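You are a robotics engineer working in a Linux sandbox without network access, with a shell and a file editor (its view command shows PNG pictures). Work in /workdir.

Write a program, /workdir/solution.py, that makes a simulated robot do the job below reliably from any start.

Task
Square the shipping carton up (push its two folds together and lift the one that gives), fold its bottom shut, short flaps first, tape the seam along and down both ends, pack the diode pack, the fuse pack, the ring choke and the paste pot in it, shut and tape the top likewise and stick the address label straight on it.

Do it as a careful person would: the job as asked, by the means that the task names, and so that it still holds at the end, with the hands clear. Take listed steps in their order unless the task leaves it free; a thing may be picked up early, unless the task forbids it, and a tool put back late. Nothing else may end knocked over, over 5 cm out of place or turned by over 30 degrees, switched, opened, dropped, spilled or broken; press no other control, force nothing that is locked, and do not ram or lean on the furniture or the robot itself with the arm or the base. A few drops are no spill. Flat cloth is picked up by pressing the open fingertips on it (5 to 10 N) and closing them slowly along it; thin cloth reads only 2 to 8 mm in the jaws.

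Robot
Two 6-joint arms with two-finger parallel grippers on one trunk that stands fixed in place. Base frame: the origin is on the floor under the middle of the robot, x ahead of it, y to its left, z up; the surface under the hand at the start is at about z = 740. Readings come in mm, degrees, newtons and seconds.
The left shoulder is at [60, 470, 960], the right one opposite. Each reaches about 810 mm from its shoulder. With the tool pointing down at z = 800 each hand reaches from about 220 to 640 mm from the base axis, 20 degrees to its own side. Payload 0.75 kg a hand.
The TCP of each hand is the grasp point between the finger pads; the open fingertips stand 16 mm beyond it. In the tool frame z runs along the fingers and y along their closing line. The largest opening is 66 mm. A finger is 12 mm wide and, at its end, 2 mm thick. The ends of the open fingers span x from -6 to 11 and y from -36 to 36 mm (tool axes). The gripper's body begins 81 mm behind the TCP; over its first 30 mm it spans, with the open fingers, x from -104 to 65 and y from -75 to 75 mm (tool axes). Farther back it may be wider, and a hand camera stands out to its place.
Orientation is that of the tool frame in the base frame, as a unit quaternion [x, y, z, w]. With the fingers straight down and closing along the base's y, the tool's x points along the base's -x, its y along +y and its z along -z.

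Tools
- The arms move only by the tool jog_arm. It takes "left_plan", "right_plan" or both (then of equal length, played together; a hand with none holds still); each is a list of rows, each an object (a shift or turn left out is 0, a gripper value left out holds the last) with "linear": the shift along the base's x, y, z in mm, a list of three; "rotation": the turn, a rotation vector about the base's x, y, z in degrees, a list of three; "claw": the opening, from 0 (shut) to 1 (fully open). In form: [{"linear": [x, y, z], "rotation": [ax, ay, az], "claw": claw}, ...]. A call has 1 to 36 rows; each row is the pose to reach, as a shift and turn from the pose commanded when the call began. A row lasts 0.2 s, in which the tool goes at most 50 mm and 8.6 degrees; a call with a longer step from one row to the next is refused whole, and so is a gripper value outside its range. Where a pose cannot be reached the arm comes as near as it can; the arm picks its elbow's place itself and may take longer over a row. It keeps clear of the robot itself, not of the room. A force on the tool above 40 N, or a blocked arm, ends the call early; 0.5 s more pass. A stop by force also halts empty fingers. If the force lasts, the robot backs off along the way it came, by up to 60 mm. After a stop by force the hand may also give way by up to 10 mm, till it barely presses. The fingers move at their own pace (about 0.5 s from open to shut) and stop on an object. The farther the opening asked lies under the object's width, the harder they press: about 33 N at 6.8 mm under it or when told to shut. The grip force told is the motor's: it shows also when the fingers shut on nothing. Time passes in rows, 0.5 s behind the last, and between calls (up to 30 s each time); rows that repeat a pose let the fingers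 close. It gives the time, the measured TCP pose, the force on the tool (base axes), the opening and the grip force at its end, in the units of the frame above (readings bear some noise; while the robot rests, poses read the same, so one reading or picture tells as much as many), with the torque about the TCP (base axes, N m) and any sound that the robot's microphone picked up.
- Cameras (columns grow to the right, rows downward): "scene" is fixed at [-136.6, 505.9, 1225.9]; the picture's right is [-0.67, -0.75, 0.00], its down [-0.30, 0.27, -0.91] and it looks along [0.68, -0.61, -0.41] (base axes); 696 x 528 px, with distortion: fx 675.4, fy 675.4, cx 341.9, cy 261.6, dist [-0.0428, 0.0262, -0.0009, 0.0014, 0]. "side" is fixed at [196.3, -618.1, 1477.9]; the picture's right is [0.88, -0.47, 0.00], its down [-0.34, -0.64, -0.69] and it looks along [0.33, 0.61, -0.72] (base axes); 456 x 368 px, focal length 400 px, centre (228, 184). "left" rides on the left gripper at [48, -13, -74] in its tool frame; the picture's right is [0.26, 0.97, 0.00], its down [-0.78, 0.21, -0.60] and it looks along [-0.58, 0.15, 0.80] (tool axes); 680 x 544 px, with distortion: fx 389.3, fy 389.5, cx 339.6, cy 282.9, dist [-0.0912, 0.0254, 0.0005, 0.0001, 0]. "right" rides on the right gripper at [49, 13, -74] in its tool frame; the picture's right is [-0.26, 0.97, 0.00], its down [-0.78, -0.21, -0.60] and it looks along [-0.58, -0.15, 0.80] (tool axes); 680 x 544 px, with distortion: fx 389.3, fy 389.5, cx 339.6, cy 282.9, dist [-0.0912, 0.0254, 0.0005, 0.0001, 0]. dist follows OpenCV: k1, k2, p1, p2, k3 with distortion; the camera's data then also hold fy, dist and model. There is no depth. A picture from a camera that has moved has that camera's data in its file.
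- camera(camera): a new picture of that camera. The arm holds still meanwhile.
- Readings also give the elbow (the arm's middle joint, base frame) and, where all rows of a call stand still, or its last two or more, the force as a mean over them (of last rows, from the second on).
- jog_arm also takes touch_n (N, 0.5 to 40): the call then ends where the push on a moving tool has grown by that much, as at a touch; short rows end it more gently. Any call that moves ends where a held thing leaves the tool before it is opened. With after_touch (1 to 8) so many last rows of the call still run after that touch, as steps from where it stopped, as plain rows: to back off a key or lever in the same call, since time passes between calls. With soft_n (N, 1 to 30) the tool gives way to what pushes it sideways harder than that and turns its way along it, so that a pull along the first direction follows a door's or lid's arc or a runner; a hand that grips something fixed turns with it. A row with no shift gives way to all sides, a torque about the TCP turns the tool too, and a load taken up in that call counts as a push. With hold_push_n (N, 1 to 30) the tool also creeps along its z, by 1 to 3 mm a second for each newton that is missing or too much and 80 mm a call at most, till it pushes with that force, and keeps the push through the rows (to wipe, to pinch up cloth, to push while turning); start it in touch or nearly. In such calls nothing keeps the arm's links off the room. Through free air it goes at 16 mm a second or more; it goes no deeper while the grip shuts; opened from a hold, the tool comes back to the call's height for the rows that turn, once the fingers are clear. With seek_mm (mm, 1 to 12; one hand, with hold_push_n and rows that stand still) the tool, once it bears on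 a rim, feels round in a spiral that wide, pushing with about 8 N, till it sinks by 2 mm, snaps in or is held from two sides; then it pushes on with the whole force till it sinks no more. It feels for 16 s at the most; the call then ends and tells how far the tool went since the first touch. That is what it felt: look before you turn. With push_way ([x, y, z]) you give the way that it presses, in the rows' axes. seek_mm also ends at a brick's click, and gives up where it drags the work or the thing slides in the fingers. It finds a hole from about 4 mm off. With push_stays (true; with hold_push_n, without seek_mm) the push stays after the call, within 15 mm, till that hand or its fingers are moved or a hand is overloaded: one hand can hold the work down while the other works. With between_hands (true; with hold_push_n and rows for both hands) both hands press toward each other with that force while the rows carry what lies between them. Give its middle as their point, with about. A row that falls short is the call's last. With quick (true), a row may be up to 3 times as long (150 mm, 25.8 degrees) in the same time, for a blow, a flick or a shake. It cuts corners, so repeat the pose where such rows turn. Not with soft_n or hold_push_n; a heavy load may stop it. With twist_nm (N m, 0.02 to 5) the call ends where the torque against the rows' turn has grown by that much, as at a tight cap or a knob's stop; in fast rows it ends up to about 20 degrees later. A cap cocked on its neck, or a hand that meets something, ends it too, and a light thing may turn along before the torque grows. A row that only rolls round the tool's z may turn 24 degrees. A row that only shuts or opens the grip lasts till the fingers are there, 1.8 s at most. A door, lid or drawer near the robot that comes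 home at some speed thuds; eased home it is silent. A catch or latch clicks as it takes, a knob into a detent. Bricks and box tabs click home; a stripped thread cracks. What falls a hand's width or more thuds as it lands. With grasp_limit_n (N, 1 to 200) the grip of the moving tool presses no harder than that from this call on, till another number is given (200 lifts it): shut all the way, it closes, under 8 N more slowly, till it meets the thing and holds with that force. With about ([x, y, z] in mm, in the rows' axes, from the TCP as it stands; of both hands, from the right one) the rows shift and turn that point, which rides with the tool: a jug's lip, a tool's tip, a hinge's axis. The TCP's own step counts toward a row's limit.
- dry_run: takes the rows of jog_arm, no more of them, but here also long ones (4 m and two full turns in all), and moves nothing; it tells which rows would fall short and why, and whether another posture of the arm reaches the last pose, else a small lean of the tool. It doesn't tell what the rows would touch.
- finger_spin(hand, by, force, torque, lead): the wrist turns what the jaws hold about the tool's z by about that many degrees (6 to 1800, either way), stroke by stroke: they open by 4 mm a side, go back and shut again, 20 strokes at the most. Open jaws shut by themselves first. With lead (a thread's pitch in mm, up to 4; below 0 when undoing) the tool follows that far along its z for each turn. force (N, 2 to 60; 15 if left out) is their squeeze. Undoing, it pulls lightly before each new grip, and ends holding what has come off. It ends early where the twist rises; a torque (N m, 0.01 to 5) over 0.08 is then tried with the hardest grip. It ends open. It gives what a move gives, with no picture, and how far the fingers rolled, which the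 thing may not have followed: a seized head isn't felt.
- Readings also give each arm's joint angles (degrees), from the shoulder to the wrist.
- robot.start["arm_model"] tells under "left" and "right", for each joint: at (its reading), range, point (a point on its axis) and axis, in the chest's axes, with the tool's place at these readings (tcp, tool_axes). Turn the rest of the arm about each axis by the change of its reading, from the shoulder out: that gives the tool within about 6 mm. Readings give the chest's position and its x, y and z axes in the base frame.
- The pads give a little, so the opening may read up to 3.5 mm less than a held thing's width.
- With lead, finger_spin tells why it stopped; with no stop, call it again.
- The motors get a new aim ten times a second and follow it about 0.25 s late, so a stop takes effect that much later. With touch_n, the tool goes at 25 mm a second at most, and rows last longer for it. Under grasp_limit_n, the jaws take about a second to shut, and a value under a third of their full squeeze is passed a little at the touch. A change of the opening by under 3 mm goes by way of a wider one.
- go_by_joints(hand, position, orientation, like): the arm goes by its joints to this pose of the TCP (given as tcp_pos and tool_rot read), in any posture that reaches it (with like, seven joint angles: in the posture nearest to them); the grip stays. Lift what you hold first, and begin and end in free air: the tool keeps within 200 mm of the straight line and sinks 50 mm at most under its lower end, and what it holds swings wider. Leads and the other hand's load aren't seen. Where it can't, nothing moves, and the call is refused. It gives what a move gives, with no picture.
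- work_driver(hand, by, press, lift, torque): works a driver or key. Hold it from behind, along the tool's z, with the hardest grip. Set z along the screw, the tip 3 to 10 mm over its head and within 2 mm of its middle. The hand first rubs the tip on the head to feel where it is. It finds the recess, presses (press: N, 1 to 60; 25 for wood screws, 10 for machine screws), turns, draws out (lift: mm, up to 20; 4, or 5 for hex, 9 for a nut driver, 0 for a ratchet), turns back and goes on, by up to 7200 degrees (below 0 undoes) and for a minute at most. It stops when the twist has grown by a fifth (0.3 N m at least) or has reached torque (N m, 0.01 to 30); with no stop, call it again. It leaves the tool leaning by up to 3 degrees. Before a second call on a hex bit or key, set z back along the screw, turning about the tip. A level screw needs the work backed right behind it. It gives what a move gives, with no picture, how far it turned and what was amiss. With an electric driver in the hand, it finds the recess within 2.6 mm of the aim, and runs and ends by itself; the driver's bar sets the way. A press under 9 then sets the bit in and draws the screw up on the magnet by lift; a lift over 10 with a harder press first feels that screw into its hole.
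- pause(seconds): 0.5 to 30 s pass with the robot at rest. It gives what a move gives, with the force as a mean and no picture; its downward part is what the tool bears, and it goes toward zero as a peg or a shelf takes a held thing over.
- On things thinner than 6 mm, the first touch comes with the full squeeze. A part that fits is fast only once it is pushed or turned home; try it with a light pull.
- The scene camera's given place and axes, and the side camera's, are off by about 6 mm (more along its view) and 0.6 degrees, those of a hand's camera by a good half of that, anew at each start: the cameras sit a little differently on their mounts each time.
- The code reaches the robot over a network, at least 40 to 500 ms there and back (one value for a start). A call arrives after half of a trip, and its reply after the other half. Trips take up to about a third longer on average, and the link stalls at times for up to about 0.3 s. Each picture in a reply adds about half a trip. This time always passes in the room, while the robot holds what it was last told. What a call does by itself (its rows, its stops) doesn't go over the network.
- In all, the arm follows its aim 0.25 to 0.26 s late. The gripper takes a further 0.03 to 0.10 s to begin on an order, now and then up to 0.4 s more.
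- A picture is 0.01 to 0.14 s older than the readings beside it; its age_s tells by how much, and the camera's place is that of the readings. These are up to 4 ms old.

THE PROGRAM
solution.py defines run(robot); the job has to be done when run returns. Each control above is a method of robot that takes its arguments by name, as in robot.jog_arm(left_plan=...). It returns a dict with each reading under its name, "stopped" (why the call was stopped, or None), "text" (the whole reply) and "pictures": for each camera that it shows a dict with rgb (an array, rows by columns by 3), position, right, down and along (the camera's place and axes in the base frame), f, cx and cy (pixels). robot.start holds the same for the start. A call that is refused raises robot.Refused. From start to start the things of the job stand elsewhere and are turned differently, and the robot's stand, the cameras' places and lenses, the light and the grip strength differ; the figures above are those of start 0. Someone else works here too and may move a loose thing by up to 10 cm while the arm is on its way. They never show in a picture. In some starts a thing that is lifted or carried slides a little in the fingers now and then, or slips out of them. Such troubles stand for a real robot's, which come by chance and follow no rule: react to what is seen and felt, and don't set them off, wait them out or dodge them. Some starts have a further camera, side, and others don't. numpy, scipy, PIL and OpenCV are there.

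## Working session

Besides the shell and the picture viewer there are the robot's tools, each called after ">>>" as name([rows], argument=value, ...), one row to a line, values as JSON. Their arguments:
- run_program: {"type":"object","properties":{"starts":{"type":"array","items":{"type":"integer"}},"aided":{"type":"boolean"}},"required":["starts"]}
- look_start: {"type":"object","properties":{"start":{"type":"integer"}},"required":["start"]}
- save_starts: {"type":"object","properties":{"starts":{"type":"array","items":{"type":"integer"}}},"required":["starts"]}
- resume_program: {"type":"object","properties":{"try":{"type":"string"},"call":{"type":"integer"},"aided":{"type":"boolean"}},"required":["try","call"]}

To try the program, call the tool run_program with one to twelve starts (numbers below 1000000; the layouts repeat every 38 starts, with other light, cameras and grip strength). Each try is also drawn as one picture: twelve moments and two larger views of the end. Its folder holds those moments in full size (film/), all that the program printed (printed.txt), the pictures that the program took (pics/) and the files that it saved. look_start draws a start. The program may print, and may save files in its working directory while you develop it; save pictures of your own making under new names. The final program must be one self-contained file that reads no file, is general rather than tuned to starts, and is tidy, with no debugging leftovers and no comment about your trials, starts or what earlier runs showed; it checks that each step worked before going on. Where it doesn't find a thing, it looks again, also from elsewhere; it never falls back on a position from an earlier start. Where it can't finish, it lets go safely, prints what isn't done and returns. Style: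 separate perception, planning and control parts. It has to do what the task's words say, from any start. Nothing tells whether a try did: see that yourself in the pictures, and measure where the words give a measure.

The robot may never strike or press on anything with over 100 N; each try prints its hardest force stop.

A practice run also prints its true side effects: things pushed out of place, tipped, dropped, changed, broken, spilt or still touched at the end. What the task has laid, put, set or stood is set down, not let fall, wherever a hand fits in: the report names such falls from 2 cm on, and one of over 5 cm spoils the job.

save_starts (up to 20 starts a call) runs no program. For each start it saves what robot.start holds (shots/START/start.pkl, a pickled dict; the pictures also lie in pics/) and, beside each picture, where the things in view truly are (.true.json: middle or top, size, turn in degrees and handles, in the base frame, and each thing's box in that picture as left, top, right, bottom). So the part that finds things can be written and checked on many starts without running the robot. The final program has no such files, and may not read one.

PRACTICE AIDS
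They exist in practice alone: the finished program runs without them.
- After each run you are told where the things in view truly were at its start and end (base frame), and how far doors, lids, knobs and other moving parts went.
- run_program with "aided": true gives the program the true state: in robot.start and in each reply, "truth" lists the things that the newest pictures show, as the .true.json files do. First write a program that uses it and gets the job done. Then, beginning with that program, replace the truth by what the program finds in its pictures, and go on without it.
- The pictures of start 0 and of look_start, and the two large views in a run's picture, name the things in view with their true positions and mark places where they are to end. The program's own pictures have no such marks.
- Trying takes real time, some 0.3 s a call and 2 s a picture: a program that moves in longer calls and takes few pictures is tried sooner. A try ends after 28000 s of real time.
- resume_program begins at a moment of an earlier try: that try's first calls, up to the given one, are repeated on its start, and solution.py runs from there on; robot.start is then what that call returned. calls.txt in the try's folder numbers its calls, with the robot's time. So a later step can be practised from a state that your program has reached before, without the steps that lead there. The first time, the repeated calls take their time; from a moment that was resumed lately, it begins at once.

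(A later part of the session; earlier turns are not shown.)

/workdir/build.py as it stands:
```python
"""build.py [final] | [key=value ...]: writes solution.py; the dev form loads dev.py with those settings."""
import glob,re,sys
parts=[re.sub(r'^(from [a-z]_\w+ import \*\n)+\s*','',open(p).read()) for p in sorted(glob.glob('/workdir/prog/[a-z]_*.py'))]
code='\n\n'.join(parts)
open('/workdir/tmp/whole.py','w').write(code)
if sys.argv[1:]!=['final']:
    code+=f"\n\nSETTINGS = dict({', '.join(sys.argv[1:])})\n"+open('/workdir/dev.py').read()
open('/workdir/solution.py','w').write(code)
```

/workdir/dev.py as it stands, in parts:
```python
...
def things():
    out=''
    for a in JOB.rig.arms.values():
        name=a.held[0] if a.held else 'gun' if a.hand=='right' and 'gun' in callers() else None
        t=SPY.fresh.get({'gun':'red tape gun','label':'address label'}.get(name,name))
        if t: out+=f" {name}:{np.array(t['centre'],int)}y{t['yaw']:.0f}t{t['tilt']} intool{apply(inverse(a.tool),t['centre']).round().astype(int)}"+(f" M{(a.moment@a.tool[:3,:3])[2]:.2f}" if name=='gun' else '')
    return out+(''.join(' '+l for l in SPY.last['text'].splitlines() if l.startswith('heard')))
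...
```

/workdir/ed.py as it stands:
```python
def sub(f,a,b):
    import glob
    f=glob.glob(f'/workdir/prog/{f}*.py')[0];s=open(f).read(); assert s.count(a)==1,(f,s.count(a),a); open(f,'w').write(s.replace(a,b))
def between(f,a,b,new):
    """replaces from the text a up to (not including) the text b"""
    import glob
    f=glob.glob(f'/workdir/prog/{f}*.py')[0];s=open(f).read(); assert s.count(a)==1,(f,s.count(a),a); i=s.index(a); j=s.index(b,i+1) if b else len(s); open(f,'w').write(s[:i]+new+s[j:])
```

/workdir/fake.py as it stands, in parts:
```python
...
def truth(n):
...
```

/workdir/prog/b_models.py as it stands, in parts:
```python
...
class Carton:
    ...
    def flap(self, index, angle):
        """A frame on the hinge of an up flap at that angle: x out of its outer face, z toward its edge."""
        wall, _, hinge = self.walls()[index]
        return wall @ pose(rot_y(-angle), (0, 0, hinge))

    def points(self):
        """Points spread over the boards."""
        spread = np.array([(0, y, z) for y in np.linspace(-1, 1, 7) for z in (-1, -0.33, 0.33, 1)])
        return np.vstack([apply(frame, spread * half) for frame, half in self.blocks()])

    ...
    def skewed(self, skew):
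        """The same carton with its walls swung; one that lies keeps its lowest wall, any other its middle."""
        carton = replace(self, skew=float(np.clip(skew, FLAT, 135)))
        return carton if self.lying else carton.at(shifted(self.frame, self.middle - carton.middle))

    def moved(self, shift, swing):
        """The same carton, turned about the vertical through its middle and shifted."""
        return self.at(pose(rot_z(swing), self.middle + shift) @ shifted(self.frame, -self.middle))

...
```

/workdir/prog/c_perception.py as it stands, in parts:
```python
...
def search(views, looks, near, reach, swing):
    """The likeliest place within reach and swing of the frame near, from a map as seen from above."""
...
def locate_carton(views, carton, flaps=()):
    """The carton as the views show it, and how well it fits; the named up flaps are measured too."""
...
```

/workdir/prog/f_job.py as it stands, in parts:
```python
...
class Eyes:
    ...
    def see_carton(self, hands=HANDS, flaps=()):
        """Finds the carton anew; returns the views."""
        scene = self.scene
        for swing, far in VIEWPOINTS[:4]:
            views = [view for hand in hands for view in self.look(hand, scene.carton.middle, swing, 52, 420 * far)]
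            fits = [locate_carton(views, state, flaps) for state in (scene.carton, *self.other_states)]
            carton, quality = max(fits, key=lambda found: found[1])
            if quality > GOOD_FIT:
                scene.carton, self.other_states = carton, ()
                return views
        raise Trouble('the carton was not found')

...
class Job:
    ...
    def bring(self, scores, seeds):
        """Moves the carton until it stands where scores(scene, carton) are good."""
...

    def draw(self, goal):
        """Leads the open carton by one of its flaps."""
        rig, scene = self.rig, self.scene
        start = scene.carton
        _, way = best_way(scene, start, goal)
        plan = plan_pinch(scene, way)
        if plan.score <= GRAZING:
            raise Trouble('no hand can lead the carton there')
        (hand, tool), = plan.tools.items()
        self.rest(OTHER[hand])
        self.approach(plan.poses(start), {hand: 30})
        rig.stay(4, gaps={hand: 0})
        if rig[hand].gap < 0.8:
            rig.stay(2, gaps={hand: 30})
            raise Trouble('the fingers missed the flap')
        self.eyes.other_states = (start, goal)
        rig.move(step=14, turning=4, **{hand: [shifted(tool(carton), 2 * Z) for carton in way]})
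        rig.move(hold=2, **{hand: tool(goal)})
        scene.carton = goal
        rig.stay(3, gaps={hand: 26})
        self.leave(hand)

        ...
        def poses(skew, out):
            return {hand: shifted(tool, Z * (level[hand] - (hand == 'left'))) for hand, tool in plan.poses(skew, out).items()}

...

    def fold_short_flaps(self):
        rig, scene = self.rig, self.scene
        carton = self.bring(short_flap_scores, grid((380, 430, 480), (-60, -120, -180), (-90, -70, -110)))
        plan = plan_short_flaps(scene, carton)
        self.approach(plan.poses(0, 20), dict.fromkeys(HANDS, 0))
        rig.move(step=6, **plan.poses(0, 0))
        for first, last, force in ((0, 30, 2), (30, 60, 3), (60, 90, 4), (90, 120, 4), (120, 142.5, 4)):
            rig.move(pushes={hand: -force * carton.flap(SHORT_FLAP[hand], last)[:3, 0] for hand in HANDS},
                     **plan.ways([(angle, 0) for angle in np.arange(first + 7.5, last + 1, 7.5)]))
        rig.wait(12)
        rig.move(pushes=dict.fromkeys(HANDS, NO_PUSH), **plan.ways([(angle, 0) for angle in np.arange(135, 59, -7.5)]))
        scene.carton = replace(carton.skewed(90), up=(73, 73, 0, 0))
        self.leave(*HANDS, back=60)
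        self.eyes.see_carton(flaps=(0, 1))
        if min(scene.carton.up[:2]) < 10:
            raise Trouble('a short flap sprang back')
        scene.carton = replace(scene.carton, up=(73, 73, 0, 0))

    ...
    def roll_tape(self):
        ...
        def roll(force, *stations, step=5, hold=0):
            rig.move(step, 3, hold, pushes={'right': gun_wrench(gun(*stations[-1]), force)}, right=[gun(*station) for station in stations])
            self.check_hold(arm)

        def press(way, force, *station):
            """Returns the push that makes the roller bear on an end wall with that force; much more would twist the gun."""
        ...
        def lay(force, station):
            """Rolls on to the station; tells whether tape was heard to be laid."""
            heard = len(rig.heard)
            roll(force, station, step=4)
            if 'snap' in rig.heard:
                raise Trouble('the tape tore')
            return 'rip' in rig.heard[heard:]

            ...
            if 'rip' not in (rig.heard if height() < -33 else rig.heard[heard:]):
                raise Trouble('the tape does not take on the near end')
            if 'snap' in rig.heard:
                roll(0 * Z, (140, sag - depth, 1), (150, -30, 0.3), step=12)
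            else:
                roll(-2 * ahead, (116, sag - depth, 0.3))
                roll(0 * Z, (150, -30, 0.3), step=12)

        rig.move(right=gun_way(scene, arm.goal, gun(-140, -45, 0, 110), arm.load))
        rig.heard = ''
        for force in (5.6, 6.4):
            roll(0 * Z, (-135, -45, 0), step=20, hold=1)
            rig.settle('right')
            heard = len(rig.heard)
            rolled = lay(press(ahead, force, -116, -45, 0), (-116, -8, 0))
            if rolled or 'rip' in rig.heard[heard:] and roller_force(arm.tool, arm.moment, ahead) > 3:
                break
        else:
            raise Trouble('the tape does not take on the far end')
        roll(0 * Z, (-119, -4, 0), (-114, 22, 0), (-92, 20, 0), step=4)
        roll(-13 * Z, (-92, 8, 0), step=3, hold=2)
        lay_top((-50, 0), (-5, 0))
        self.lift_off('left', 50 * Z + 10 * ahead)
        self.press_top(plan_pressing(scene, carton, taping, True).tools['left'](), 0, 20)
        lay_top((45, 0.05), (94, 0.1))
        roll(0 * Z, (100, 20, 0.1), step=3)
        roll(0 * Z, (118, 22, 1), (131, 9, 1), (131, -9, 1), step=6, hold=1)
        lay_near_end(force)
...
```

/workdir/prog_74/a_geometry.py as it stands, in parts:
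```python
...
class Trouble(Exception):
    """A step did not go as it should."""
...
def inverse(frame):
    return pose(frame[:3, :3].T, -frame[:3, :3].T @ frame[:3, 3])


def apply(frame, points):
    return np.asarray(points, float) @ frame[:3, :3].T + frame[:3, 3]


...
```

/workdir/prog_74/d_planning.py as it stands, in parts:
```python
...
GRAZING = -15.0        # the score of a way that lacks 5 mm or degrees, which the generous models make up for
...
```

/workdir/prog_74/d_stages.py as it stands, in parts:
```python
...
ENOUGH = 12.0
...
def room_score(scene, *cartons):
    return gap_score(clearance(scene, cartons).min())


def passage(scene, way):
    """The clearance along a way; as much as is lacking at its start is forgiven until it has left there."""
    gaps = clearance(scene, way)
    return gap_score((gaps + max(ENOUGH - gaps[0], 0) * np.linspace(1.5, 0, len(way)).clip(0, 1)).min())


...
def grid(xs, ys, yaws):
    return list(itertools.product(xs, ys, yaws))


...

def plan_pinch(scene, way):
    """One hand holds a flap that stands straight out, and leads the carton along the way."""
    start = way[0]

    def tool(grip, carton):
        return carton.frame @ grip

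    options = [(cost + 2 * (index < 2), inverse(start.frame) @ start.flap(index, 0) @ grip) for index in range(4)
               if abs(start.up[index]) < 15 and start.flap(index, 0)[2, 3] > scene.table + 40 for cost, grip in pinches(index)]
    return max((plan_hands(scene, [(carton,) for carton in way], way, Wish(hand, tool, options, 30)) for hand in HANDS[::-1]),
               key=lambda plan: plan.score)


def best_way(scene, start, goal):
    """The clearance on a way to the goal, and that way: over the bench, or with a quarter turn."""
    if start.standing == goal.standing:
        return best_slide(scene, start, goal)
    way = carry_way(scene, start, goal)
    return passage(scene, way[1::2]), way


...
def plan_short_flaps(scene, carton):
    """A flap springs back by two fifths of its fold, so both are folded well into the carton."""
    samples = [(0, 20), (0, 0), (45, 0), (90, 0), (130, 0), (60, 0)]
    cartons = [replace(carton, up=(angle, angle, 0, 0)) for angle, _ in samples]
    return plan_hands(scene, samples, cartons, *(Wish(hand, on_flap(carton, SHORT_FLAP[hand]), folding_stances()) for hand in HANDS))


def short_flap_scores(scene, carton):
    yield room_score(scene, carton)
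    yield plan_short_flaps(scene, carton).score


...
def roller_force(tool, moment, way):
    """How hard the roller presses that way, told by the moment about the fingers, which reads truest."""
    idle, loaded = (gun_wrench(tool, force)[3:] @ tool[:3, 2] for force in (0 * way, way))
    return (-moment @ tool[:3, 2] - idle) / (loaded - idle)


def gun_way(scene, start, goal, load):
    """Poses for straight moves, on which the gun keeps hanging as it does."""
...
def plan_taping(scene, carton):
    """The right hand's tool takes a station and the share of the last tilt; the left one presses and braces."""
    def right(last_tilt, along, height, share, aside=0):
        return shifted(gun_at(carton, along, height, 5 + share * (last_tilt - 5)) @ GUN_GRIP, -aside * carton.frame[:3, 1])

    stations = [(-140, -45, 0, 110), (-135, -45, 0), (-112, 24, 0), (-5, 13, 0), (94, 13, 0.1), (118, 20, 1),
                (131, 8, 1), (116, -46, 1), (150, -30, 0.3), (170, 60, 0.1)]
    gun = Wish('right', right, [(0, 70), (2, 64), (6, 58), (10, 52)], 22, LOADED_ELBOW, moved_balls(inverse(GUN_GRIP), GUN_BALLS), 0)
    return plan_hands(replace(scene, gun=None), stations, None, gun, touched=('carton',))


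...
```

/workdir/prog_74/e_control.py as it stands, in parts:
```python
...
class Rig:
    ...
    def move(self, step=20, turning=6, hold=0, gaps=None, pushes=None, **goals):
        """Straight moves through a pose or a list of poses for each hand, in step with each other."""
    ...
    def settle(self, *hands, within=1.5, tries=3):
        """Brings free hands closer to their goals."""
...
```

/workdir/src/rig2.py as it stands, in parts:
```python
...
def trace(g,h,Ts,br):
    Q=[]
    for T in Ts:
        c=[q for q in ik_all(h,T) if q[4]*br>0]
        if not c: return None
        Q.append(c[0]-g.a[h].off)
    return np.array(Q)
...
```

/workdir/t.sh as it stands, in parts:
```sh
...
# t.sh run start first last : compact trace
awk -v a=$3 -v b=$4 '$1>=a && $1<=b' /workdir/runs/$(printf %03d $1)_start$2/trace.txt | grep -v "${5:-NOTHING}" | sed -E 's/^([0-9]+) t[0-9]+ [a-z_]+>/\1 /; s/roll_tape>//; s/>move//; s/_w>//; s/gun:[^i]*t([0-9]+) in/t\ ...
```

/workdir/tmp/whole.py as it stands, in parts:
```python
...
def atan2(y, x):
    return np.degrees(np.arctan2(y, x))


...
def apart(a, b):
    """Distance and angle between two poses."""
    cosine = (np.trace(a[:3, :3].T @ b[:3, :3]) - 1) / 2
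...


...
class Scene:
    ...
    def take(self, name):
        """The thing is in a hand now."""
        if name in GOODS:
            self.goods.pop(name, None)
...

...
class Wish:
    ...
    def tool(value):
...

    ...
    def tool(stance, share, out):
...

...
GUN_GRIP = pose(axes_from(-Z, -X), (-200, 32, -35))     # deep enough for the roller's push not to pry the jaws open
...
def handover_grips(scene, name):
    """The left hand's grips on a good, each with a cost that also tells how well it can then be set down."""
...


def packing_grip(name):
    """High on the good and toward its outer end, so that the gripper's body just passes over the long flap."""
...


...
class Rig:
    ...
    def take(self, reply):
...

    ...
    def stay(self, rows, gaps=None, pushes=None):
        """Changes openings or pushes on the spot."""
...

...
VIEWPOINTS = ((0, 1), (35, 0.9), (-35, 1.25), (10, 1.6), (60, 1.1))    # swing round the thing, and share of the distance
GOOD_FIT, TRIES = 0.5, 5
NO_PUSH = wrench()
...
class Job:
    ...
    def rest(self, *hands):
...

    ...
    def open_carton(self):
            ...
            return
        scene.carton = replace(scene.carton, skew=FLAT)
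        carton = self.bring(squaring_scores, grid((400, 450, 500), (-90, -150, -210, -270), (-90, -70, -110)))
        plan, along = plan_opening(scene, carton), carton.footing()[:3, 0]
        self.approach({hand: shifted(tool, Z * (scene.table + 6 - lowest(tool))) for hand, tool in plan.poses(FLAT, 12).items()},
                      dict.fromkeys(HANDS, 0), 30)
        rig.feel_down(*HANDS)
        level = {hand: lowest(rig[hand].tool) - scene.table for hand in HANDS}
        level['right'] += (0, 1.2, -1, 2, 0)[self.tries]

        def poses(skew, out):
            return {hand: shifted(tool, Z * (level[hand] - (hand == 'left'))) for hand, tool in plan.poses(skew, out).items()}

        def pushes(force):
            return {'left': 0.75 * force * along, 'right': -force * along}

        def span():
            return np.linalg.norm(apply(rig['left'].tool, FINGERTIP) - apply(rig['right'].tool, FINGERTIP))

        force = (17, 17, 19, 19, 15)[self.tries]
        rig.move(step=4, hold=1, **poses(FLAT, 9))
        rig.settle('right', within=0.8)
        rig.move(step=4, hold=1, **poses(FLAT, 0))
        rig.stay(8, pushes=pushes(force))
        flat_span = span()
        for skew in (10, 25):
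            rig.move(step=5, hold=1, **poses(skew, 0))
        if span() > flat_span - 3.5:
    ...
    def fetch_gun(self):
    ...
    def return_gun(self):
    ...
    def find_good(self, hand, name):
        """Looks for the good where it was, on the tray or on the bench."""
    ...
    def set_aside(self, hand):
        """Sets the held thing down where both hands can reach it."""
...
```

```bash
cd /workdir && ./py tmp/e1.py 2>&1 | tail -3; grep -c "def find_gun" prog/f_job.py; cat > tmp/e2.py <<'EOF'
from ed import *
between('f_',"        rig.move(right=gun_way(scene, arm.goal, gun(-140, -45, 0, 110), arm.load))","        else:\n            raise Trouble('the tape does not take on the far end')",'''        rig.move(right=gun_way(scene, arm.goal, gun(-140, -45, 0, 110), arm.load))
        for force in (5.6, 6.4):
            rig.heard = ''
            roll(0 * Z, (-135, -56, 0), step=20, hold=1)
            rig.settle('right')
            roll(0 * Z, (-126, -53, 0), step=4)
            push = press(ahead, force, -116, -48, 0)
            roll(push, (-116, -37, 0), step=4)
            rig.heard = rig.heard.rpartition('snap')[2]     # a scrap cut off this low down does no harm
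            if lay(push, (-116, -8, 0)) or 'rip' in rig.heard and roller_force(arm.tool, arm.moment, ahead) > 3:
                break
''')
sub('d_s',"(-140, -45, 0, 110), (-135, -45, 0),","(-140, -45, 0, 110), (-135, -54, 0),")
# edge margin and unskewing
sub('d_s','''def short_flap_scores(scene, carton):
    yield room_score(scene, carton)
''','''def short_flap_scores(scene, carton):
    yield room_score(scene, carton)
    yield apply(inverse(scene.edge), carton.points())[:, 0].min() * 0.6     # the near flap would drop over the bench's edge
''')
sub('d_s','''def plan_pinch(scene, way):
    """One hand holds a flap that stands straight out, and leads the carton along the way."""''','''def plan_pinch(scene, way, flaps=range(4)):
    """One hand holds one of the flaps that stand straight out, and leads the carton along the way."""''')
sub('d_s',"start.flap(index, 0) @ grip) for index in range(4)","start.flap(index, 0) @ grip) for index in flaps")
sub('d_s','''def best_way(scene, start, goal):''','''def unskewing(scene, carton):
    """A goal for the carton and a flap to lead it by, such that this wall comes level with the opposite one."""
    walls, options = [wall for wall, _, _ in carton.walls()], []
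    for index, wall in enumerate(walls):
        goal = carton.moved(wall[:3, 1] * (inverse(wall) @ walls[index ^ 1])[1, 3], 0)
        options.append((min(plan_pinch(scene, [carton, goal], (index,)).score, passage(scene, [carton, goal]), ENOUGH), index, goal))
    _, index, goal = max(options)
    return goal, (index,)


def best_way(scene, start, goal):''')
sub('f_','''    def draw(self, goal):
        """Leads the open carton by one of its flaps."""''','''    def draw(self, goal, flaps=range(4)):
        """Leads the open carton by one of these flaps."""''')
sub('f_',"plan = plan_pinch(scene, way)","plan = plan_pinch(scene, way, flaps)")
sub('f_','''        carton = self.bring(short_flap_scores, grid((380, 430, 480), (-60, -120, -180), (-90, -70, -110)))
        plan = plan_short_flaps(scene, carton)
''','''        self.bring(short_flap_scores, grid((380, 430, 480), (-60, -120, -180), (-90, -70, -110)))
        carton = self.unskew()
        plan = plan_short_flaps(scene, carton)
        if plan.score <= GRAZING:
            raise Trouble('the short flaps are out of reach')
''')
sub('f_','''    def fold_short_flaps(self):''','''    def unskew(self):
        """The bench's friction can hold the standing carton askew, and its flaps would then jam."""
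        scene = self.scene
        for tolerated in (5, 7):
            if abs(scene.carton.skew - 90) > tolerated:
                self.draw(*unskewing(scene, scene.carton))
                self.eyes.see_carton()
        return scene.carton

    def fold_short_flaps(self):''')
sub('f_','''        rig.move(step=6, **plan.poses(0, 0))
        for first, last, force in ((0, 30, 2)''','''        rig.move(step=6, **plan.poses(0, 0))
        self.eyes.other_states = (carton, *(carton.moved(0 * Z, swing).skewed(90 - swing) for swing in (-35, 35)))
        for first, last, force in ((0, 30, 2)''')
sub('f_','''            fits = [locate_carton(views, state, flaps) for state in (scene.carton, *self.other_states)]
            carton, quality = max(fits, key=lambda found: found[1])''','''            fits = [locate_carton(views, state, flaps) for state in (scene.carton, *self.other_states)]
            carton, quality = max(fits, key=lambda found: found[1])''')
EOF
./py tmp/e2.py; grep -n "GRAZING =\|GRAZING,\|AMPLE" prog/d_planning.py | head; sed -n 253,336p prog/d_stages.py
```

```text
    f=glob.glob(f'/workdir/prog/{f}*.py')[0];s=open(f).read(); assert s.count(a)==1,(f,s.count(a),a); i=s.index(a); j=s.index(b,i+1) if b else len(s); open(f,'w').write(s[:i]+new+s[j:])
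                                                                      ^^^^^^^^^^^^^
AssertionError: ('/workdir/prog/f_job.py', 0, '    def fetch_gun(self):')
1
9:AMPLE = 20.0           # a margin beyond which one way is as safe as another
10:GRAZING = -15.0        # the score of a way that lacks 5 mm or degrees, which the generous models make up for
90:            if AMPLE - costs[0] <= best[0]:
95:            scores = np.where(margins < 0, margins - 10, np.maximum(np.minimum(margins, AMPLE) - costs, margins / 10))
# ---- Squaring up. In the carton's footing the left fold lies at x = -100 and the right one at +240.

def plan_drag(scene, way, hands):
    """Fingertips that press on the flat carton and take it along; two of them stand well apart, so as to turn it."""
    def distance(hand, spot):
        return max(np.linalg.norm((apply(carton.footing(), spot) - SHOULDER[hand])[:2]) for carton in (way[0], way[-1]))

    def wish(hand, spots):
        def tool(value, carton):
            return touching(value[0], apply(carton.footing(), value[1]), Z)

        options = [(cost + max(distance(hand, spot) - 520, 0) / 25, (rot_z(toward_shoulder(hand, apply(way[0].footing(), spot))) @ stance, spot))
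                   for spot in spots for cost, stance in stances((0, -30, 30), (15, 30, 42, 52), (-180, -90, 0, 90))]
        return Wish(hand, tool, options)

    spots = np.array([(along, across, 10) for along in (-75, 0, 75, 150, 215) for across in (-80, 0, 80)], float)
    nearest = min(spots, key=lambda spot: distance('left', spot))
    wishes = {('right',): [wish('right', [spots[7]])],
              HANDS: [wish('left', [nearest]), wish('right', spots[np.linalg.norm(spots - nearest, axis=1) > 190])]}
    return plan_hands(scene, [(carton,) for carton in way[::2]], None, *wishes[hands])


def leading(stance):
    """The fingertip's corner that leads along -x, and its height above the lowest one."""
    corners_ = TIP @ stance.T
    index = np.argmin(corners_[:, 0] - 1e-3 * corners_[:, 2])
    return TIP[index], corners_[index, 2] - corners_[:, 2].min()


@functools.cache
def fold_stances(hand):
    """The folds lock unless a corner of the fingertip meets them at the height of the hinge."""
    leans, rises = {'left': ((24, 32, 40), (2.6, 4.8)), 'right': ((19, 25, 32), (0, 6))}[hand]
    return [(cost, stance) for cost, stance in stances((0, -20, 20, -40, 40), leans)
            if (SHANK @ stance.T)[:, 0].min() > (TIP @ stance.T)[:, 0].min() + 1 and rises[0] <= leading(stance)[1] <= rises[1]]


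def plan_opening(scene, carton):
    """The left fingertip rests on the bench at its fold; the right one follows the fold that rises."""
    footing = carton.footing()

    def left(stance, skew, out):
        corner, rise = leading(stance)
        return footing @ with_tip_at(rot_z(180) @ stance, np.array([-LENGTH / 2 - out, 0, rise]), corner)

    def right(stance, skew, out):
        fold = np.array([LENGTH / 2 + WIDTH * cos(skew) + out, 0, BOARD + 0.8 + WIDTH * sin(skew)])
        return footing @ with_tip_at(stance, fold, leading(stance)[0])

    samples = [(FLAT, 12), (FLAT, -5), (30, -5), (60, -5), (20, 20)]
    return plan_hands(scene, samples, [replace(carton, skew=skew) for skew, _ in samples],
                      Wish('left', left, fold_stances('left'), elbow=LOADED_ELBOW, standoff=30),
                      Wish('right', right, fold_stances('right'), standoff=30))


def plan_overbend(scene, carton):
    """The left fingertip pins a flap of the lowest wall; the right one leads the right wall past the square."""
    footing = carton.footing()

    def left(value, angle, radius, off):
        stance, along = value
        return footing @ touching(stance, np.array([along, -106, BOARD]), Z)

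    def right(stance, angle, radius, off):
        outward, normal = np.array([cos(angle), 0, sin(angle)]), np.array([sin(angle), 0, -cos(angle)])
        point = np.array([LENGTH / 2, -15, BOARD]) + radius * outward + off * normal
        return footing @ with_tip_at(stance, point, leading(stance)[0])

    pins = [(cost + (40 - along) / 15, (stance, along)) for along in (40, 5, -30)
            for cost, stance in stances((-115, -135), (52, 45, 58), (-90, -60, -30, 0, 30, 60, 90))]
    samples = [(10, 165, BOARD), (30, 133, 17), (60, 133, 7), (90, 133, BOARD), (135, 133, BOARD), (60, 150, 30)]
    return plan_hands(scene, samples, [replace(carton, skew=skew) for skew in (21, 35, 62, 90, 135, 90)],
                      Wish('left', left, pins), Wish('right', right, fold_stances('right'), standoff=30))


def squaring_scores(scene, carton):
    yield room_score(scene, *(replace(carton, skew=skew) for skew in (FLAT, 90, 135)))
    yield plan_opening(scene, carton).score
    yield plan_overbend(scene, carton).score
    square = replace(carton, skew=90)
    yield max(plan_pinch(scene, carry_way(scene, square, stood_up(scene, square, x))).score for x in (390, 440))


# ---- Moving the squared carton
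```

```bash
cd /workdir && for s in 26 28 7; do grep -n "did not give" runs/074_start$s/out.txt | sed -E 's/.*@ ([0-9]+).*/\1/' | tr '\n' ' '; echo; done; grep "open_carton>" runs/074_start26/trace.txt | grep -E "open_carton>(stay|move) " | sed -E 's/^([0-9]+) t[0-9]+ [a-z_]+>/\1 /; s/ +/ /g' | cut -c1-170 | head -60
```

```text
90 169 
131 156 
89 
81 move |l [514 44 747] e[2 -1 2] F[2 -2 -4] g0.0/22 |r [370 -295 748] e[1 -1 -1] F[-1 0 -8] g0.1/23 lw=2 c[465 -57 742]y-112t0 
85 move |l [510 37 746] e[1 0 2] F[-10 8 5] g0.0/22 |r [372 -286 749] e[-1 0 0] F[-6 -3 4] g0.1/23 lw=2 c[464 -57 742]y-112t0 
86 stay |r [373 -284 749] e[0 2 0] F[-5 -13 3] g0.1/22 |l [511 34 748] e[2 -3 4] F[4 11 6] g0.0/22 lw=2 c[465 -56 742]y-112t0 
87 move |l [511 34 749] e[3 -3 4] F[4 11 5] g0.0/22 |r [371 -281 768] e[-2 2 -1] F[-3 -11 -9] g0.1/23 lw=2 c[465 -55 747]y-113t3 
88 move |l [512 34 749] e[4 -2 4] F[-3 16 7] g0.0/22 |r [376 -277 803] e[-2 -3 -1] F[-6 -14 -4] g0.1/23 lw=2 c[467 -53 758]y-112t9 
89 move |l [513 34 750] e[4 -3 5] F[-2 14 6] g0.0/22 |r [368 -278 750] e[-4 7 1] F[0 -6 5] g0.1/23 lw=2 c[466 -52 742]y-114t0 
90 move |l [518 48 750] e[5 0 5] F[7 -4 -1] g0.0/22 |r [366 -295 750] e[-2 1 0] F[7 3 -7] g0.1/23 lw=2 c[460 -55 742]y-113t0 
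107 move |l [512 48 746] e[4 2 1] F[-2 3 -4] g0.0/24 |r [362 -290 751] e[2 0 0] F[0 0 -7] g0.3/24 lw=2 c[460 -55 742]y-113t0 
111 move |l [506 39 746] e[2 2 1] F[-11 9 6] g0.0/24 |r [364 -282 751] e[1 0 0] F[-6 -2 3] g0.3/24 lw=2 c[460 -54 742]y-113t0 
112 stay |r [364 -276 753] e[1 6 2] F[-3 -10 6] g0.3/24 |l [508 36 747] e[3 -1 2] F[5 10 4] g0.0/24 lw=2 c[461 -56 743]y-114t1 
113 move |l [467 -3 747] e[-37 -41 2] F[-3 3 1] g0.0/25 |r [362 -262 776] e[-2 18 5] F[0 1 -8] g0.3/24 lw=2 c[ 425 -106 742]y-107t0 
114 move |l [466 -3 747] e[-37 -41 2] F[-2 1 2] g0.0/24 |r [366 -252 810] e[-3 18 5] F[0 0 -7] g0.3/24 lw=2 c[ 425 -106 742]y-107t0 
115 move |l [471 2 747] e[-33 -36 2] F[-5 4 3] g0.0/24 |r [371 -243 830] e[-2 16 4] F[1 0 -7] g0.3/24 lw=2 c[ 425 -106 742]y-107t0 
116 move |l [478 8 746] e[-26 -29 1] F[-8 6 3] g0.0/24 |r [376 -231 849] e[-3 14 4] F[1 0 -6] g0.3/24 lw=2 c[ 425 -106 742]y-107t0 
117 move |l [488 17 747] e[-16 -20 2] F[2 -1 2] g0.0/24 |r [385 -218 866] e[-1 9 5] F[-8 -3 1] g0.3/24 lw=2 c[ 425 -106 742]y-107t0 
118 move |l [492 21 746] e[-12 -16 1] F[-4 2 2] g0.0/24 |r [388 -209 870] e[-2 9 2] F[-8 -4 0] g0.3/25 lw=2 c[ 425 -106 742]y-107t0 
119 move |l [504 44 746] e[-8 -12 1] F[11 -11 -5] g0.0/24 |r [358 -293 795] e[-1 0 1] F[2 1 3] g0.3/24 lw=2 c[ 425 -106 742]y-107t0 
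160 move |l [511 49 746] e[3 -1 2] F[3 -2 -5] g0.2/24 |r [372 -289 749] e[1 2 1] F[1 0 -6] g0.0/24 lw=2 c[464 -53 742]y-112t0 
164 move |l [509 44 746] e[4 2 1] F[-12 10 7] g0.2/24 |r [374 -283 747] e[0 -1 -1] F[-5 -3 4] g0.0/24 lw=2 c[464 -53 742]y-112t0 
165 stay |r [373 -280 747] e[-1 2 -1] F[-7 -15 4] g0.0/24 |l [508 42 746] e[3 0 1] F[-2 17 4] g0.2/24 lw=2 c[464 -52 742]y-112t0 
166 move |l [509 43 746] e[4 1 2] F[-4 18 6] g0.2/24 |r [373 -279 767] e[-2 2 0] F[-2 -11 -8] g0.0/24 lw=2 c[466 -51 747]y-112t3 
167 move |l [512 45 746] e[7 3 1] F[-2 16 4] g0.2/24 |r [378 -273 800] e[-1 -3 -2] F[-6 -16 -6] g0.0/24 lw=2 c[468 -48 757]y-112t9 
168 move |l [511 44 746] e[6 2 2] F[0 16 4] g0.2/24 |r [369 -275 748] e[-5 7 0] F[-2 -10 6] g0.0/24 lw=2 c[466 -48 742]y-113t0 
169 move |l [504 44 746] e[-6 -9 1] F[ 8 -10 -4] g0.2/24 |r [369 -294 748] e[-1 -1 0] F[6 2 -9] g0.0/24 lw=2 c[460 -53 742]y-112t0 
188 move |l [505 50 746] e[1 1 1] F[-1 1 -4] g0.0/24 |r [366 -292 752] e[0 0 1] F[1 -1 -8] g0.2/24 lw=2 c[460 -53 742]y-112t0 
192 move |l [501 43 746] e[0 3 1] F[-9 8 4] g0.0/24 |r [373 -285 751] e[3 -1 0] F[-6 -2 3] g0.2/24 lw=2 c[460 -53 742]y-112t0 
193 stay |r [373 -277 753] e[3 6 2] F[-7 -11 6] g0.2/24 |l [502 40 747] e[1 0 2] F[3 14 6] g0.0/24 lw=2 c[460 -54 743]y-112t1 
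194 move |l [457 -3 748] e[-44 -43 3] F[-7 7 4] g0.0/24 |r [369 -261 776] e[-2 20 6] F[0 0 -7] g0.2/24 lw=2 c[ 420 -110 742]y-103t0 
195 move |l [457 -3 748] e[-44 -43 3] F[-7 6 4] g0.0/25 |r [372 -251 811] e[-3 20 6] F[0 1 -8] g0.2/24 lw=2 c[ 420 -110 742]y-103t0 
196 move |l [462 1 748] e[-38 -39 3] F[-2 1 1] g0.0/24 |r [377 -242 831] e[-2 18 5] F[2 1 -7] g0.2/24 lw=2 c[ 420 -110 742]y-103t0 
197 move |l [470 9 747] e[-30 -31 2] F[1 -2 0] g0.0/24 |r [383 -231 849] e[-2 15 4] F[1 0 -6] g0.2/24 lw=2 c[ 420 -110 742]y-103t0 
198 move |l [480 19 747] e[-21 -21 2] F[-1 0 2] g0.0/24 |r [391 -218 866] e[-1 10 5] F[-4 -2 -2] g0.2/24 lw=2 c[ 420 -110 742]y-103t0 
199 move |l [485 23 747] e[-16 -17 2] F[-6 4 4] g0.0/24 |r [395 -211 870] e[0 7 2] F[-7 -4 0] g0.2/24 lw=2 c[ 420 -110 742]y-103t0 
200 move |l [505 56 746] e[-3 -3 1] F[9 -6 -6] g0.0/24 |r [366 -292 794] e[1 2 0] F[2 0 4] g0.2/24 lw=2 c[ 420 -110 742]y-103t0 
243 move |l [509 52 746] e[0 -1 2] F[6 -3 -6] g0.3/25 |r [371 -286 750] e[2 1 1] F[0 1 -7] g0.0/24 lw=2 c[464 -50 742]y-112t0 
246 move |l [505 45 746] e[0 1 2] F[-9 7 4] g0.3/24 |r [370 -279 748] e[-2 1 -1] F[-5 -3 4] g0.0/24 lw=2 c[464 -50 742]y-112t0 
247 stay |r [370 -277 748] e[-2 2 -1] F[-10 -12 4] g0.0/24 |l [507 44 746] e[1 0 1] F[2 12 3] g0.3/24 lw=2 c[465 -50 743]y-112t0 
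248 move |l [507 45 746] e[2 1 1] F[1 12 5] g0.3/24 |r [372 -275 767] e[-1 2 -1] F[-3 -9 -8] g0.0/24 lw=10 c[466 -49 743]y-112t0 
249 move |l [507 45 746] e[2 1 1] F[2 11 4] g0.3/24 |r [377 -265 804] e[-1 2 1] F[-3 -10 -4] g0.0/24 lw=26 c[466 -50 743]y-112t1 
250 move |l [507 45 746] e[2 1 1] F[-3 12 5] g0.3/24 |r [382 -253 827] e[0 3 3] F[-2 -7 -4] g0.0/24 lw=37 c[466 -50 743]y-112t1 
251 move |l [507 45 746] e[2 1 1] F[-5 13 4] g0.3/24 |r [389 -237 847] e[1 4 4] F[-2 -5 -3] g0.0/24 lw=48 c[465 -51 743]y-112t1 
252 move |l [506 43 746] e[1 -1 1] F[-4 7 1] g0.3/24 |r [394 -220 862] e[-1 4 3] F[-6 -5 -1] g0.0/24 lw=59 c[464 -53 743]y-112t1 
253 move |l [506 43 746] e[0 -1 1] F[-4 7 2] g0.3/24 |r [400 -213 867] e[0 1 2] F[-8 -7 2] g0.0/24 lw=63 c[464 -53 743]y-112t1 
254 move |l [505 52 746] e[-8 -10 1] F[ 9 -11 -7] g0.3/24 |r [367 -291 790] e[-2 -1 -1] F[1 0 4] g0.0/24 lw=22 c[463 -50 742]y-112t0 
```

```bash
cd /workdir && cat > tmp/op.py <<'EOF'
import re,glob,sys,numpy as np
def hand(l,h):
    m=re.search(r'\|'+h+r' \[([^\]]*)\] e\[([^\]]*)\] F\[([^\]]*)\]',l)
    return [np.array(g.split(),float) for g in m.groups()] if m else None
for d in sorted(glob.glob('runs/0*_start*')):
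    if int(d[5:8])<int(sys.argv[1]): continue
    try: L=[l for l in open(d+'/trace.txt') if 'open_carton>' in l]
    except: continue
    out=[];felt={}
    for i,l in enumerate(L):
        if 'feel_down' in l:
            for h in 'lr':
                if hand(l,h): felt[h]=hand(l,h)[0][2]
        if 'open_carton>stay' in l and i+2<len(L):
            n=L[i+2]; m=re.search(r'lw=(\d+)',n); lw=int(m.group(1)) if m else -1
            e=np.linalg.norm(hand(n,'l')[1]); er=np.linalg.norm(hand(n,'r')[1])
            res='OPEN' if lw>12 else 'overR' if e>25 else 'overL' if er>25 else 'lock' if lw>=0 else '?'
            out.append(f"{res}(l{hand(l,'l')[0][2]-felt['l']:.0f} r{hand(L[i-1],'r')[0][2]-felt['r']:.0f}>{hand(l,'r')[0][2]-felt['r']:.0f} F{np.linalg.norm(hand(l,'r')[2][:2]):.0f})")
    if out: print(d[5:].replace('_start','/'),*out,end='; ')
EOF
python tmp/op.py 66
```

```text
070/1 OPEN(l0 r5>5 F13); 070/10 OPEN(l-1 r3>4 F13); 070/12 OPEN(l1 r7>7 F14); 070/15 OPEN(l1 r6>7 F16); 070/23 OPEN(l0 r6>6 F16); 070/3 OPEN(l1 r4>4 F15); 070/30 OPEN(l0 r6>6 F14); 070/8 OPEN(l0 r6>5 F16); 071/13 OPEN(l0 r6>6 F14); 071/16 OPEN(l0 r5>5 F13); 071/22 lock(l0 r7>8 F15) OPEN(l0 r8>8 F13); 071/24 lock(l5 r4>3 F17) OPEN(l1 r7>6 F14); 071/27 OPEN(l0 r7>7 F15); 071/29 lock(l0 r4>4 F17) OPEN(l0 r6>6 F14); 071/39 lock(l1 r7>6 F20) OPEN(l0 r6>6 F18); 071/41 OPEN(l0 r4>4 F16); 071/5 lock(l-1 r8>8 F15) OPEN(l0 r6>6 F15); 071/6 OPEN(l1 r7>7 F14); 071/68 OPEN(l1 r4>4 F15); 072/0 lock(l3 r4>4 F14) OPEN(l0 r6>6 F13); 072/10 OPEN(l1 r4>4 F16); 072/11 overR(l1 r8>9 F13) overR(l5 r6>7 F2) OPEN(l0 r6>7 F16); 072/14 OPEN(l0 r7>7 F18); 072/17 OPEN(l0 r5>4 F18); 072/18 OPEN(l1 r4>4 F16); 072/2 overR(l7 r6>8 F4) OPEN(l0 r6>6 F15); 072/24 OPEN(l1 r5>5 F14); 072/4 OPEN(l0 r4>5 F15); 072/5 overR(l0 r6>9 F13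) OPEN(l0 r4>4 F16); 072/7 OPEN(l0 r3>3 F14); 072/9 OPEN(l0 r3>5 F15); 074/14 OPEN(l0 r5>5 F16); 074/18 OPEN(l0 r5>5 F16); 074/19 OPEN(l0 r6>6 F18); 074/20 OPEN(l0 r6>4 F15); 074/21 OPEN(l1 r6>6 F17); 074/26 lock(l2 r4>4 F14) overR(l1 r7>9 F10) lock(l0 r3>3 F17) overR(l1 r7>9 F13) OPEN(l0 r4>4 F16); 074/28 lock(l4 r4>4 F14) lock(l3 r5>5 F15) OPEN(l0 r4>4 F14); 074/4 OPEN(l0 r6>7 F15); 074/5 OPEN(l1 r7>6 F18); 074/7 lock(l1 r3>3 F17) OPEN(l0 r6>6 F14); 074/9 OPEN(l0 r5>5 F14); 
```

```bash
cd /workdir && cat > tmp/e3.py <<'EOF'
from ed import *
sub('f_',"GOOD_FIT, TRIES = 0.5, 5","GOOD_FIT, TRIES = 0.5, 8")
sub('f_',"level['right'] += (0, 1.2, -1, 2, 0)[self.tries]","level['right'] += (0, 0.6, -0.6, 0, 1.2, -1.2, 0, 0.6)[self.tries]")
sub('f_',"force = (17, 17, 19, 19, 15)[self.tries]","force = (17, 17, 16, 18)[self.tries % 4]")
sub('f_',"{'left': 0.75 * force * along, 'right'","{'left': force * (0.75 * along - 0.2 * Z), 'right'")
EOF
./py tmp/e3.py; cat > patch.py <<'EOF'
def gun_test(self):
    for k in range(2):
        self.rest('left')
        self.fetch_gun(GUN_GRIP)
        arm=self.rig['right']; self.rig.stay(2,pushes={'right':arm.push}); self.rig.settle('right'); t=SPY.fresh['red tape gun']
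        print(SPY.n,'HELD',things(),'tool tilt',round(np.degrees(np.arccos(-arm.tool[2,2])),1),'gap',arm.gap)
        self.return_gun()
def pot_test(self):
    name='paste pot'
    self.rest('right'); self.find_good('left',name); self.take('left',name,handover_grips(self.scene,name)); self.set_aside('left'); self.rest('left')
    self.find_good('right',name); print(SPY.n,'POT',self.scene.goods[name][:3,3],SPY.truth[name]['centre']); self.take('right',name,[(0,packing_grip(name))])
_fg=Job.find_gun
def fg(self):
    was=self.scene.gun.copy(); _fg(self); g=self.scene.gun; t=SPY.truth['red tape gun']
    print(SPY.n,'gun',(inverse(was)@g)[:3,3],round(apart(was,g)[1],1),'true centre in gun',apply(inverse(g),t['centre']),t['yaw'],t['tilt'],round(atan2(-g[0,1],g[1,1]),1))
Job.find_gun=fg
_st=Job.stages
Job.stages=lambda self: _st(self)[:2]+[('gun',lambda: gun_test(self)),('pot',lambda: pot_test(self))]
EOF
python build.py tries=3 && python -m pyflakes tmp/whole.py; cat tmp/u6.py
```

```text
from fake import *
run,n,k=map(int,sys.argv[1:4]); job=resumed(run,n,k); LOG=[]
_sh=Job.shove_feeder
Job.shove_feeder=lambda self,sh:(LOG.append(f'shove{sh[:2].round()}'),_sh(self,sh))
for kk in ('drag','draw','carry'):
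    def w(self,goal,f=getattr(Job,kk),k=kk):
        LOG.append(k+where(goal));return f(self,goal)
    setattr(Job,kk,w)
for i,(name,stage) in list(enumerate(job.stages()))[k:]:
    t=time.process_time()
    try: stage()
    except Exception as e:
        print(n,'FAIL',i,name,LOG,traceback.format_exc(limit=-3) if not isinstance(e,Trouble) else (e,[f.name for f in traceback.extract_tb(e.__traceback__)[1:]]));break
    LOG.append(f'[{i}:{time.process_time()-t:.0f}s]')
else: print(n,'ok',' '.join(LOG))
python3.13: No module named pyflakes
```

```bash
cd /workdir && cat fake.py; python build.py final; timeout 500 ./py tmp/u6.py 74 18 5; python build.py tries=3
```

```text
"""Offline stand-in for the robot: the arms simply go where they are told."""
import sys,pickle,time,traceback,os
os.system('cd /workdir; cp solution.py tmp/keep.py; python build.py final; cp tmp/keep.py solution.py') if __name__=='__main__' and 'nobuild' not in os.environ else 0
G={};exec(compile(open('/workdir/tmp/whole.py').read(),'/workdir/tmp/whole.py','exec'),G);globals().update({k:v for k,v in G.items() if k!='__name__'})
np.set_printoptions(precision=1,suppress=True,linewidth=200)
LAY=pickle.load(open('/workdir/tmp/layouts.pkl','rb'))
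class Fake:
    class Refused(Exception): pass
    def __init__(s,n): s.start=pickle.load(open(f'/workdir/shots/{n}/start.pkl','rb'))
COUNT=dict(calls=0,rows=0,pics=0);VERBOSE='v' in os.environ
def play(self,rows,gaps=None,pushes=None):
    n=max(map(len,rows.values()));COUNT['calls']+=(n+35)//36;COUNT['rows']+=n
    for h,w in rows.items():
        a=self[h];w=np.array(w);m=joint_margin(w).min()
        if m<-3: print('   margin',h,round(m),w[joint_margin(w).argmin()].round(),[f.name for f in traceback.extract_stack()[-5:-2]])
        tools=[a.aim(q,0,np.zeros(6)) for q in np.vstack([a.target,w])]
        d=np.max([apart(p,q) for p,q in zip(tools,tools[1:])],axis=0)
        if d[0]>48 or d[1]>8.3: print('   step',h,d,[f.name for f in traceback.extract_stack()[-5:-2]])
        a.target=w[-1];a.readings=w[-1]-a.offsets
        if gaps and h in gaps: a.opening=gaps[h];a.gap=gaps[h] or (22 if a.held and a.held[0]=='gun' else 40)
    self.heard+='rip'
def picture(self,c): COUNT['pics']+=1
def feel_down(self,*hands): self.move(**{h:shifted(self[h].goal,-6*Z) for h in hands})
Rig.play=play;Rig.picture=picture;Rig.wait=lambda s,t:None;Rig.feel_down=feel_down
def truth(n):
    T=LAY[n];F={}
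    def fr(k,z,dy=0): return flat_pose(*T[k]['centre'][:2],z,T[k]['yaw']+dy)
    F['flat carton']=fr('c',740)@pose(None,(70,0,0))
    F['label']=fr('address label',815,90) if 'address label' in T else fr('label feeder',815,90)@pose(None,(-26,0,0)) if 'label feeder' in T else flat_pose(344,214,815,0)
    have=[k for k in GOODS if k in T]
    off={'diode pack':(-42,38),'fuse pack':(55,38),'ring choke':(-45,-38),'paste pot':(50,-38)}
    F['tray']=fr('goods tray',740) if 'goods tray' in T else fr(have[0],740)@pose(None,(*(-np.array(off[have[0]])),0)) if have else flat_pose(560,200,740,-83)
    for k in GOODS: F[k]=fr(k,745) if k in T else F['tray']@pose(None,(*off[k],5))
    if 'red tape gun' in T: F['gun']=fr('red tape gun',769)@pose(None,(142.6,-47.5,0))
    else: F['gun']=flat_pose(480,min(flat_carton(F['flat carton']).points()[:,1].min()-95,-440),769,8)@pose(None,(142.6,-47.5,0))
    F['card']=[block(flat_pose(*(np.array(T['carton leaflet']['centre'][:2])-(96,0) if 'carton leaflet' in T else (680,-110)),740,0)@pose(rot_y(30)),(0,-225,-20),(40,225,305))]
    F['edge']=flat_pose({5:330,9:230,15:230,24:230,27:230,36:230,37:230,4:230}.get(n,280),-200,740,0)
    return F
def make(n):
    F=truth(n);job=Job(Fake(n))
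    def cal(): job.scene.card=F['card']
    job.calibrate=cal
    def find(self,name,near,hands,reach=130,swing=180,rise=0,distance=340,wanted=2,views=()):
        views=[];first=job.scene.carton is None
        for (side,far),hand in zip(VIEWPOINTS,itertools.cycle(hands)):
            views+=self.look(hand,apply(near,LOOKS[name].centre),side,66,distance*far)
            if len(views)>=wanted: return (F[name] if first else near),views
        raise Trouble('cannot look at '+name)
    Eyes.find=find
    G['locate']=lambda views,name,near,*a:(F[name] if job.scene.carton is None else near,1)
    G['locate_carton']=lambda views,c,*a:(c,1 if views else -1)
    G['wedge_depth']=lambda *a:0
    G['roller_force']=lambda *a:6.4;G['find_edge']=lambda *a:F['edge'];G['giving_way']=lambda v,m:m;G['taped_way']=lambda v,c:c;G['share_of']=lambda *a:1
    for k in dir(Eyes):
        if k.startswith('confirm'): setattr(Eyes,k,lambda *a,**k:COUNT.update(pics=COUNT['pics']+1))
    return job
def surveyed(n):
    job=make(n);job.calibrate();job.survey();return job
def rich(x):
    if isinstance(x,tuple) and len(x)==3 and isinstance(x[0],str) and x[0]=='@':
        o=object.__new__(G[x[1]]); vars(o).update({k:rich(v) for k,v in x[2].items()}); return o
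    if isinstance(x,dict): return {k:rich(v) for k,v in x.items()}
    if isinstance(x,list): return [rich(v) for v in x]
    return x
def resumed(run,n,k):
    job=make(n%38);was=rich(pickle.load(open(f'/workdir/runs/{run:03d}_start{n}/states.pkl','rb'))[k][1]);vars(job.scene).update(vars(was.scene))
    for h in HANDS: vars(job.rig[h]).update(vars(was.rig[h]))
    vars(job.eyes).update(vars(was.eyes)); vars(job).update({k:v for k,v in vars(was).items() if k not in('rig','scene','eyes')});return job
def gaps(job,h):
    a=job.rig[h];c,r=arm_balls(h,a.target,a.tool_balls());o=job.rig[OTHER[h]].balls()
    return a.target.round(),{k:round(float(block_gaps(c,r,v))) for k,v in job.scene.solids().items() if block_gaps(c,r,v)<40},round(float(ball_gaps(c,r,*o)))
def where(c): return f'({c.middle[0]:.0f},{c.middle[1]:.0f},{yaw_of(c.frame):.0f})' if c is not None else ''
if __name__=='__main__':
    _sh=Job.shove_feeder
    Job.shove_feeder=lambda self,sh:(LOG.append(f'shove{sh[:2].round()}'),_sh(self,sh))
    for k in ('drag','draw','carry'):
        def w(self,goal,f=getattr(Job,k),k=k):
            LOG.append(k+where(goal));return f(self,goal)
        setattr(Job,k,w)
    for n in map(int,sys.argv[1:]):
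        job=make(n);t0=time.process_time();LOG=[]
        for k in COUNT: COUNT[k]=0
        for k,(name,stage) in enumerate(job.stages()):
            t=time.process_time()
            try: stage()
            except Exception as e:
                print(n,'FAIL',k,name,LOG,traceback.format_exc(limit=-3) if not isinstance(e,Trouble) or VERBOSE else (e,[f.name for f in traceback.extract_tb(e.__traceback__)[1:]]));pickle.dump(G['vars'](job.scene) if 0 else 0,open('/dev/null','wb'));break
            LOG.append(f'[{k}:{time.process_time()-t:.0f}s]')
        else: print(n,'ok',' '.join(LOG),COUNT,f'{time.process_time()-t0:.0f}s')
18 FAIL 8 taping the bottom ['draw(356,-108,-90)', '[5:7s]', 'draw(380,-108,-90)', '[6:1s]', 'draw(420,-170,-0)', '[7:1s]'] Traceback (most recent call last):
  File "/workdir/tmp/whole.py", line 2906, in tape
    self.fetch_gun(GUN_GRIP)
    ~~~~~~~~~~~~~~^^^^^^^^^^
  File "/workdir/tmp/whole.py", line 2733, in fetch_gun
    self.find_gun()
    ~~~~~~~~~~~~~^^
  File "/workdir/tmp/whole.py", line 2706, in find_gun
    scene.gun, _ = self.eyes.find('gun', scene.gun, ('right',), 0, distance=300, wanted=1, side=side)
                   ~~~~~~~~~~~~~~^^^^^^^^^^^^^^^^^^^^^^^^^^^^^^^^^^^^^^^^^^^^^^^^^^^^^^^^^^^^^^^^^^^^
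TypeError: make.<locals>.find() got an unexpected keyword argument 'side'
```

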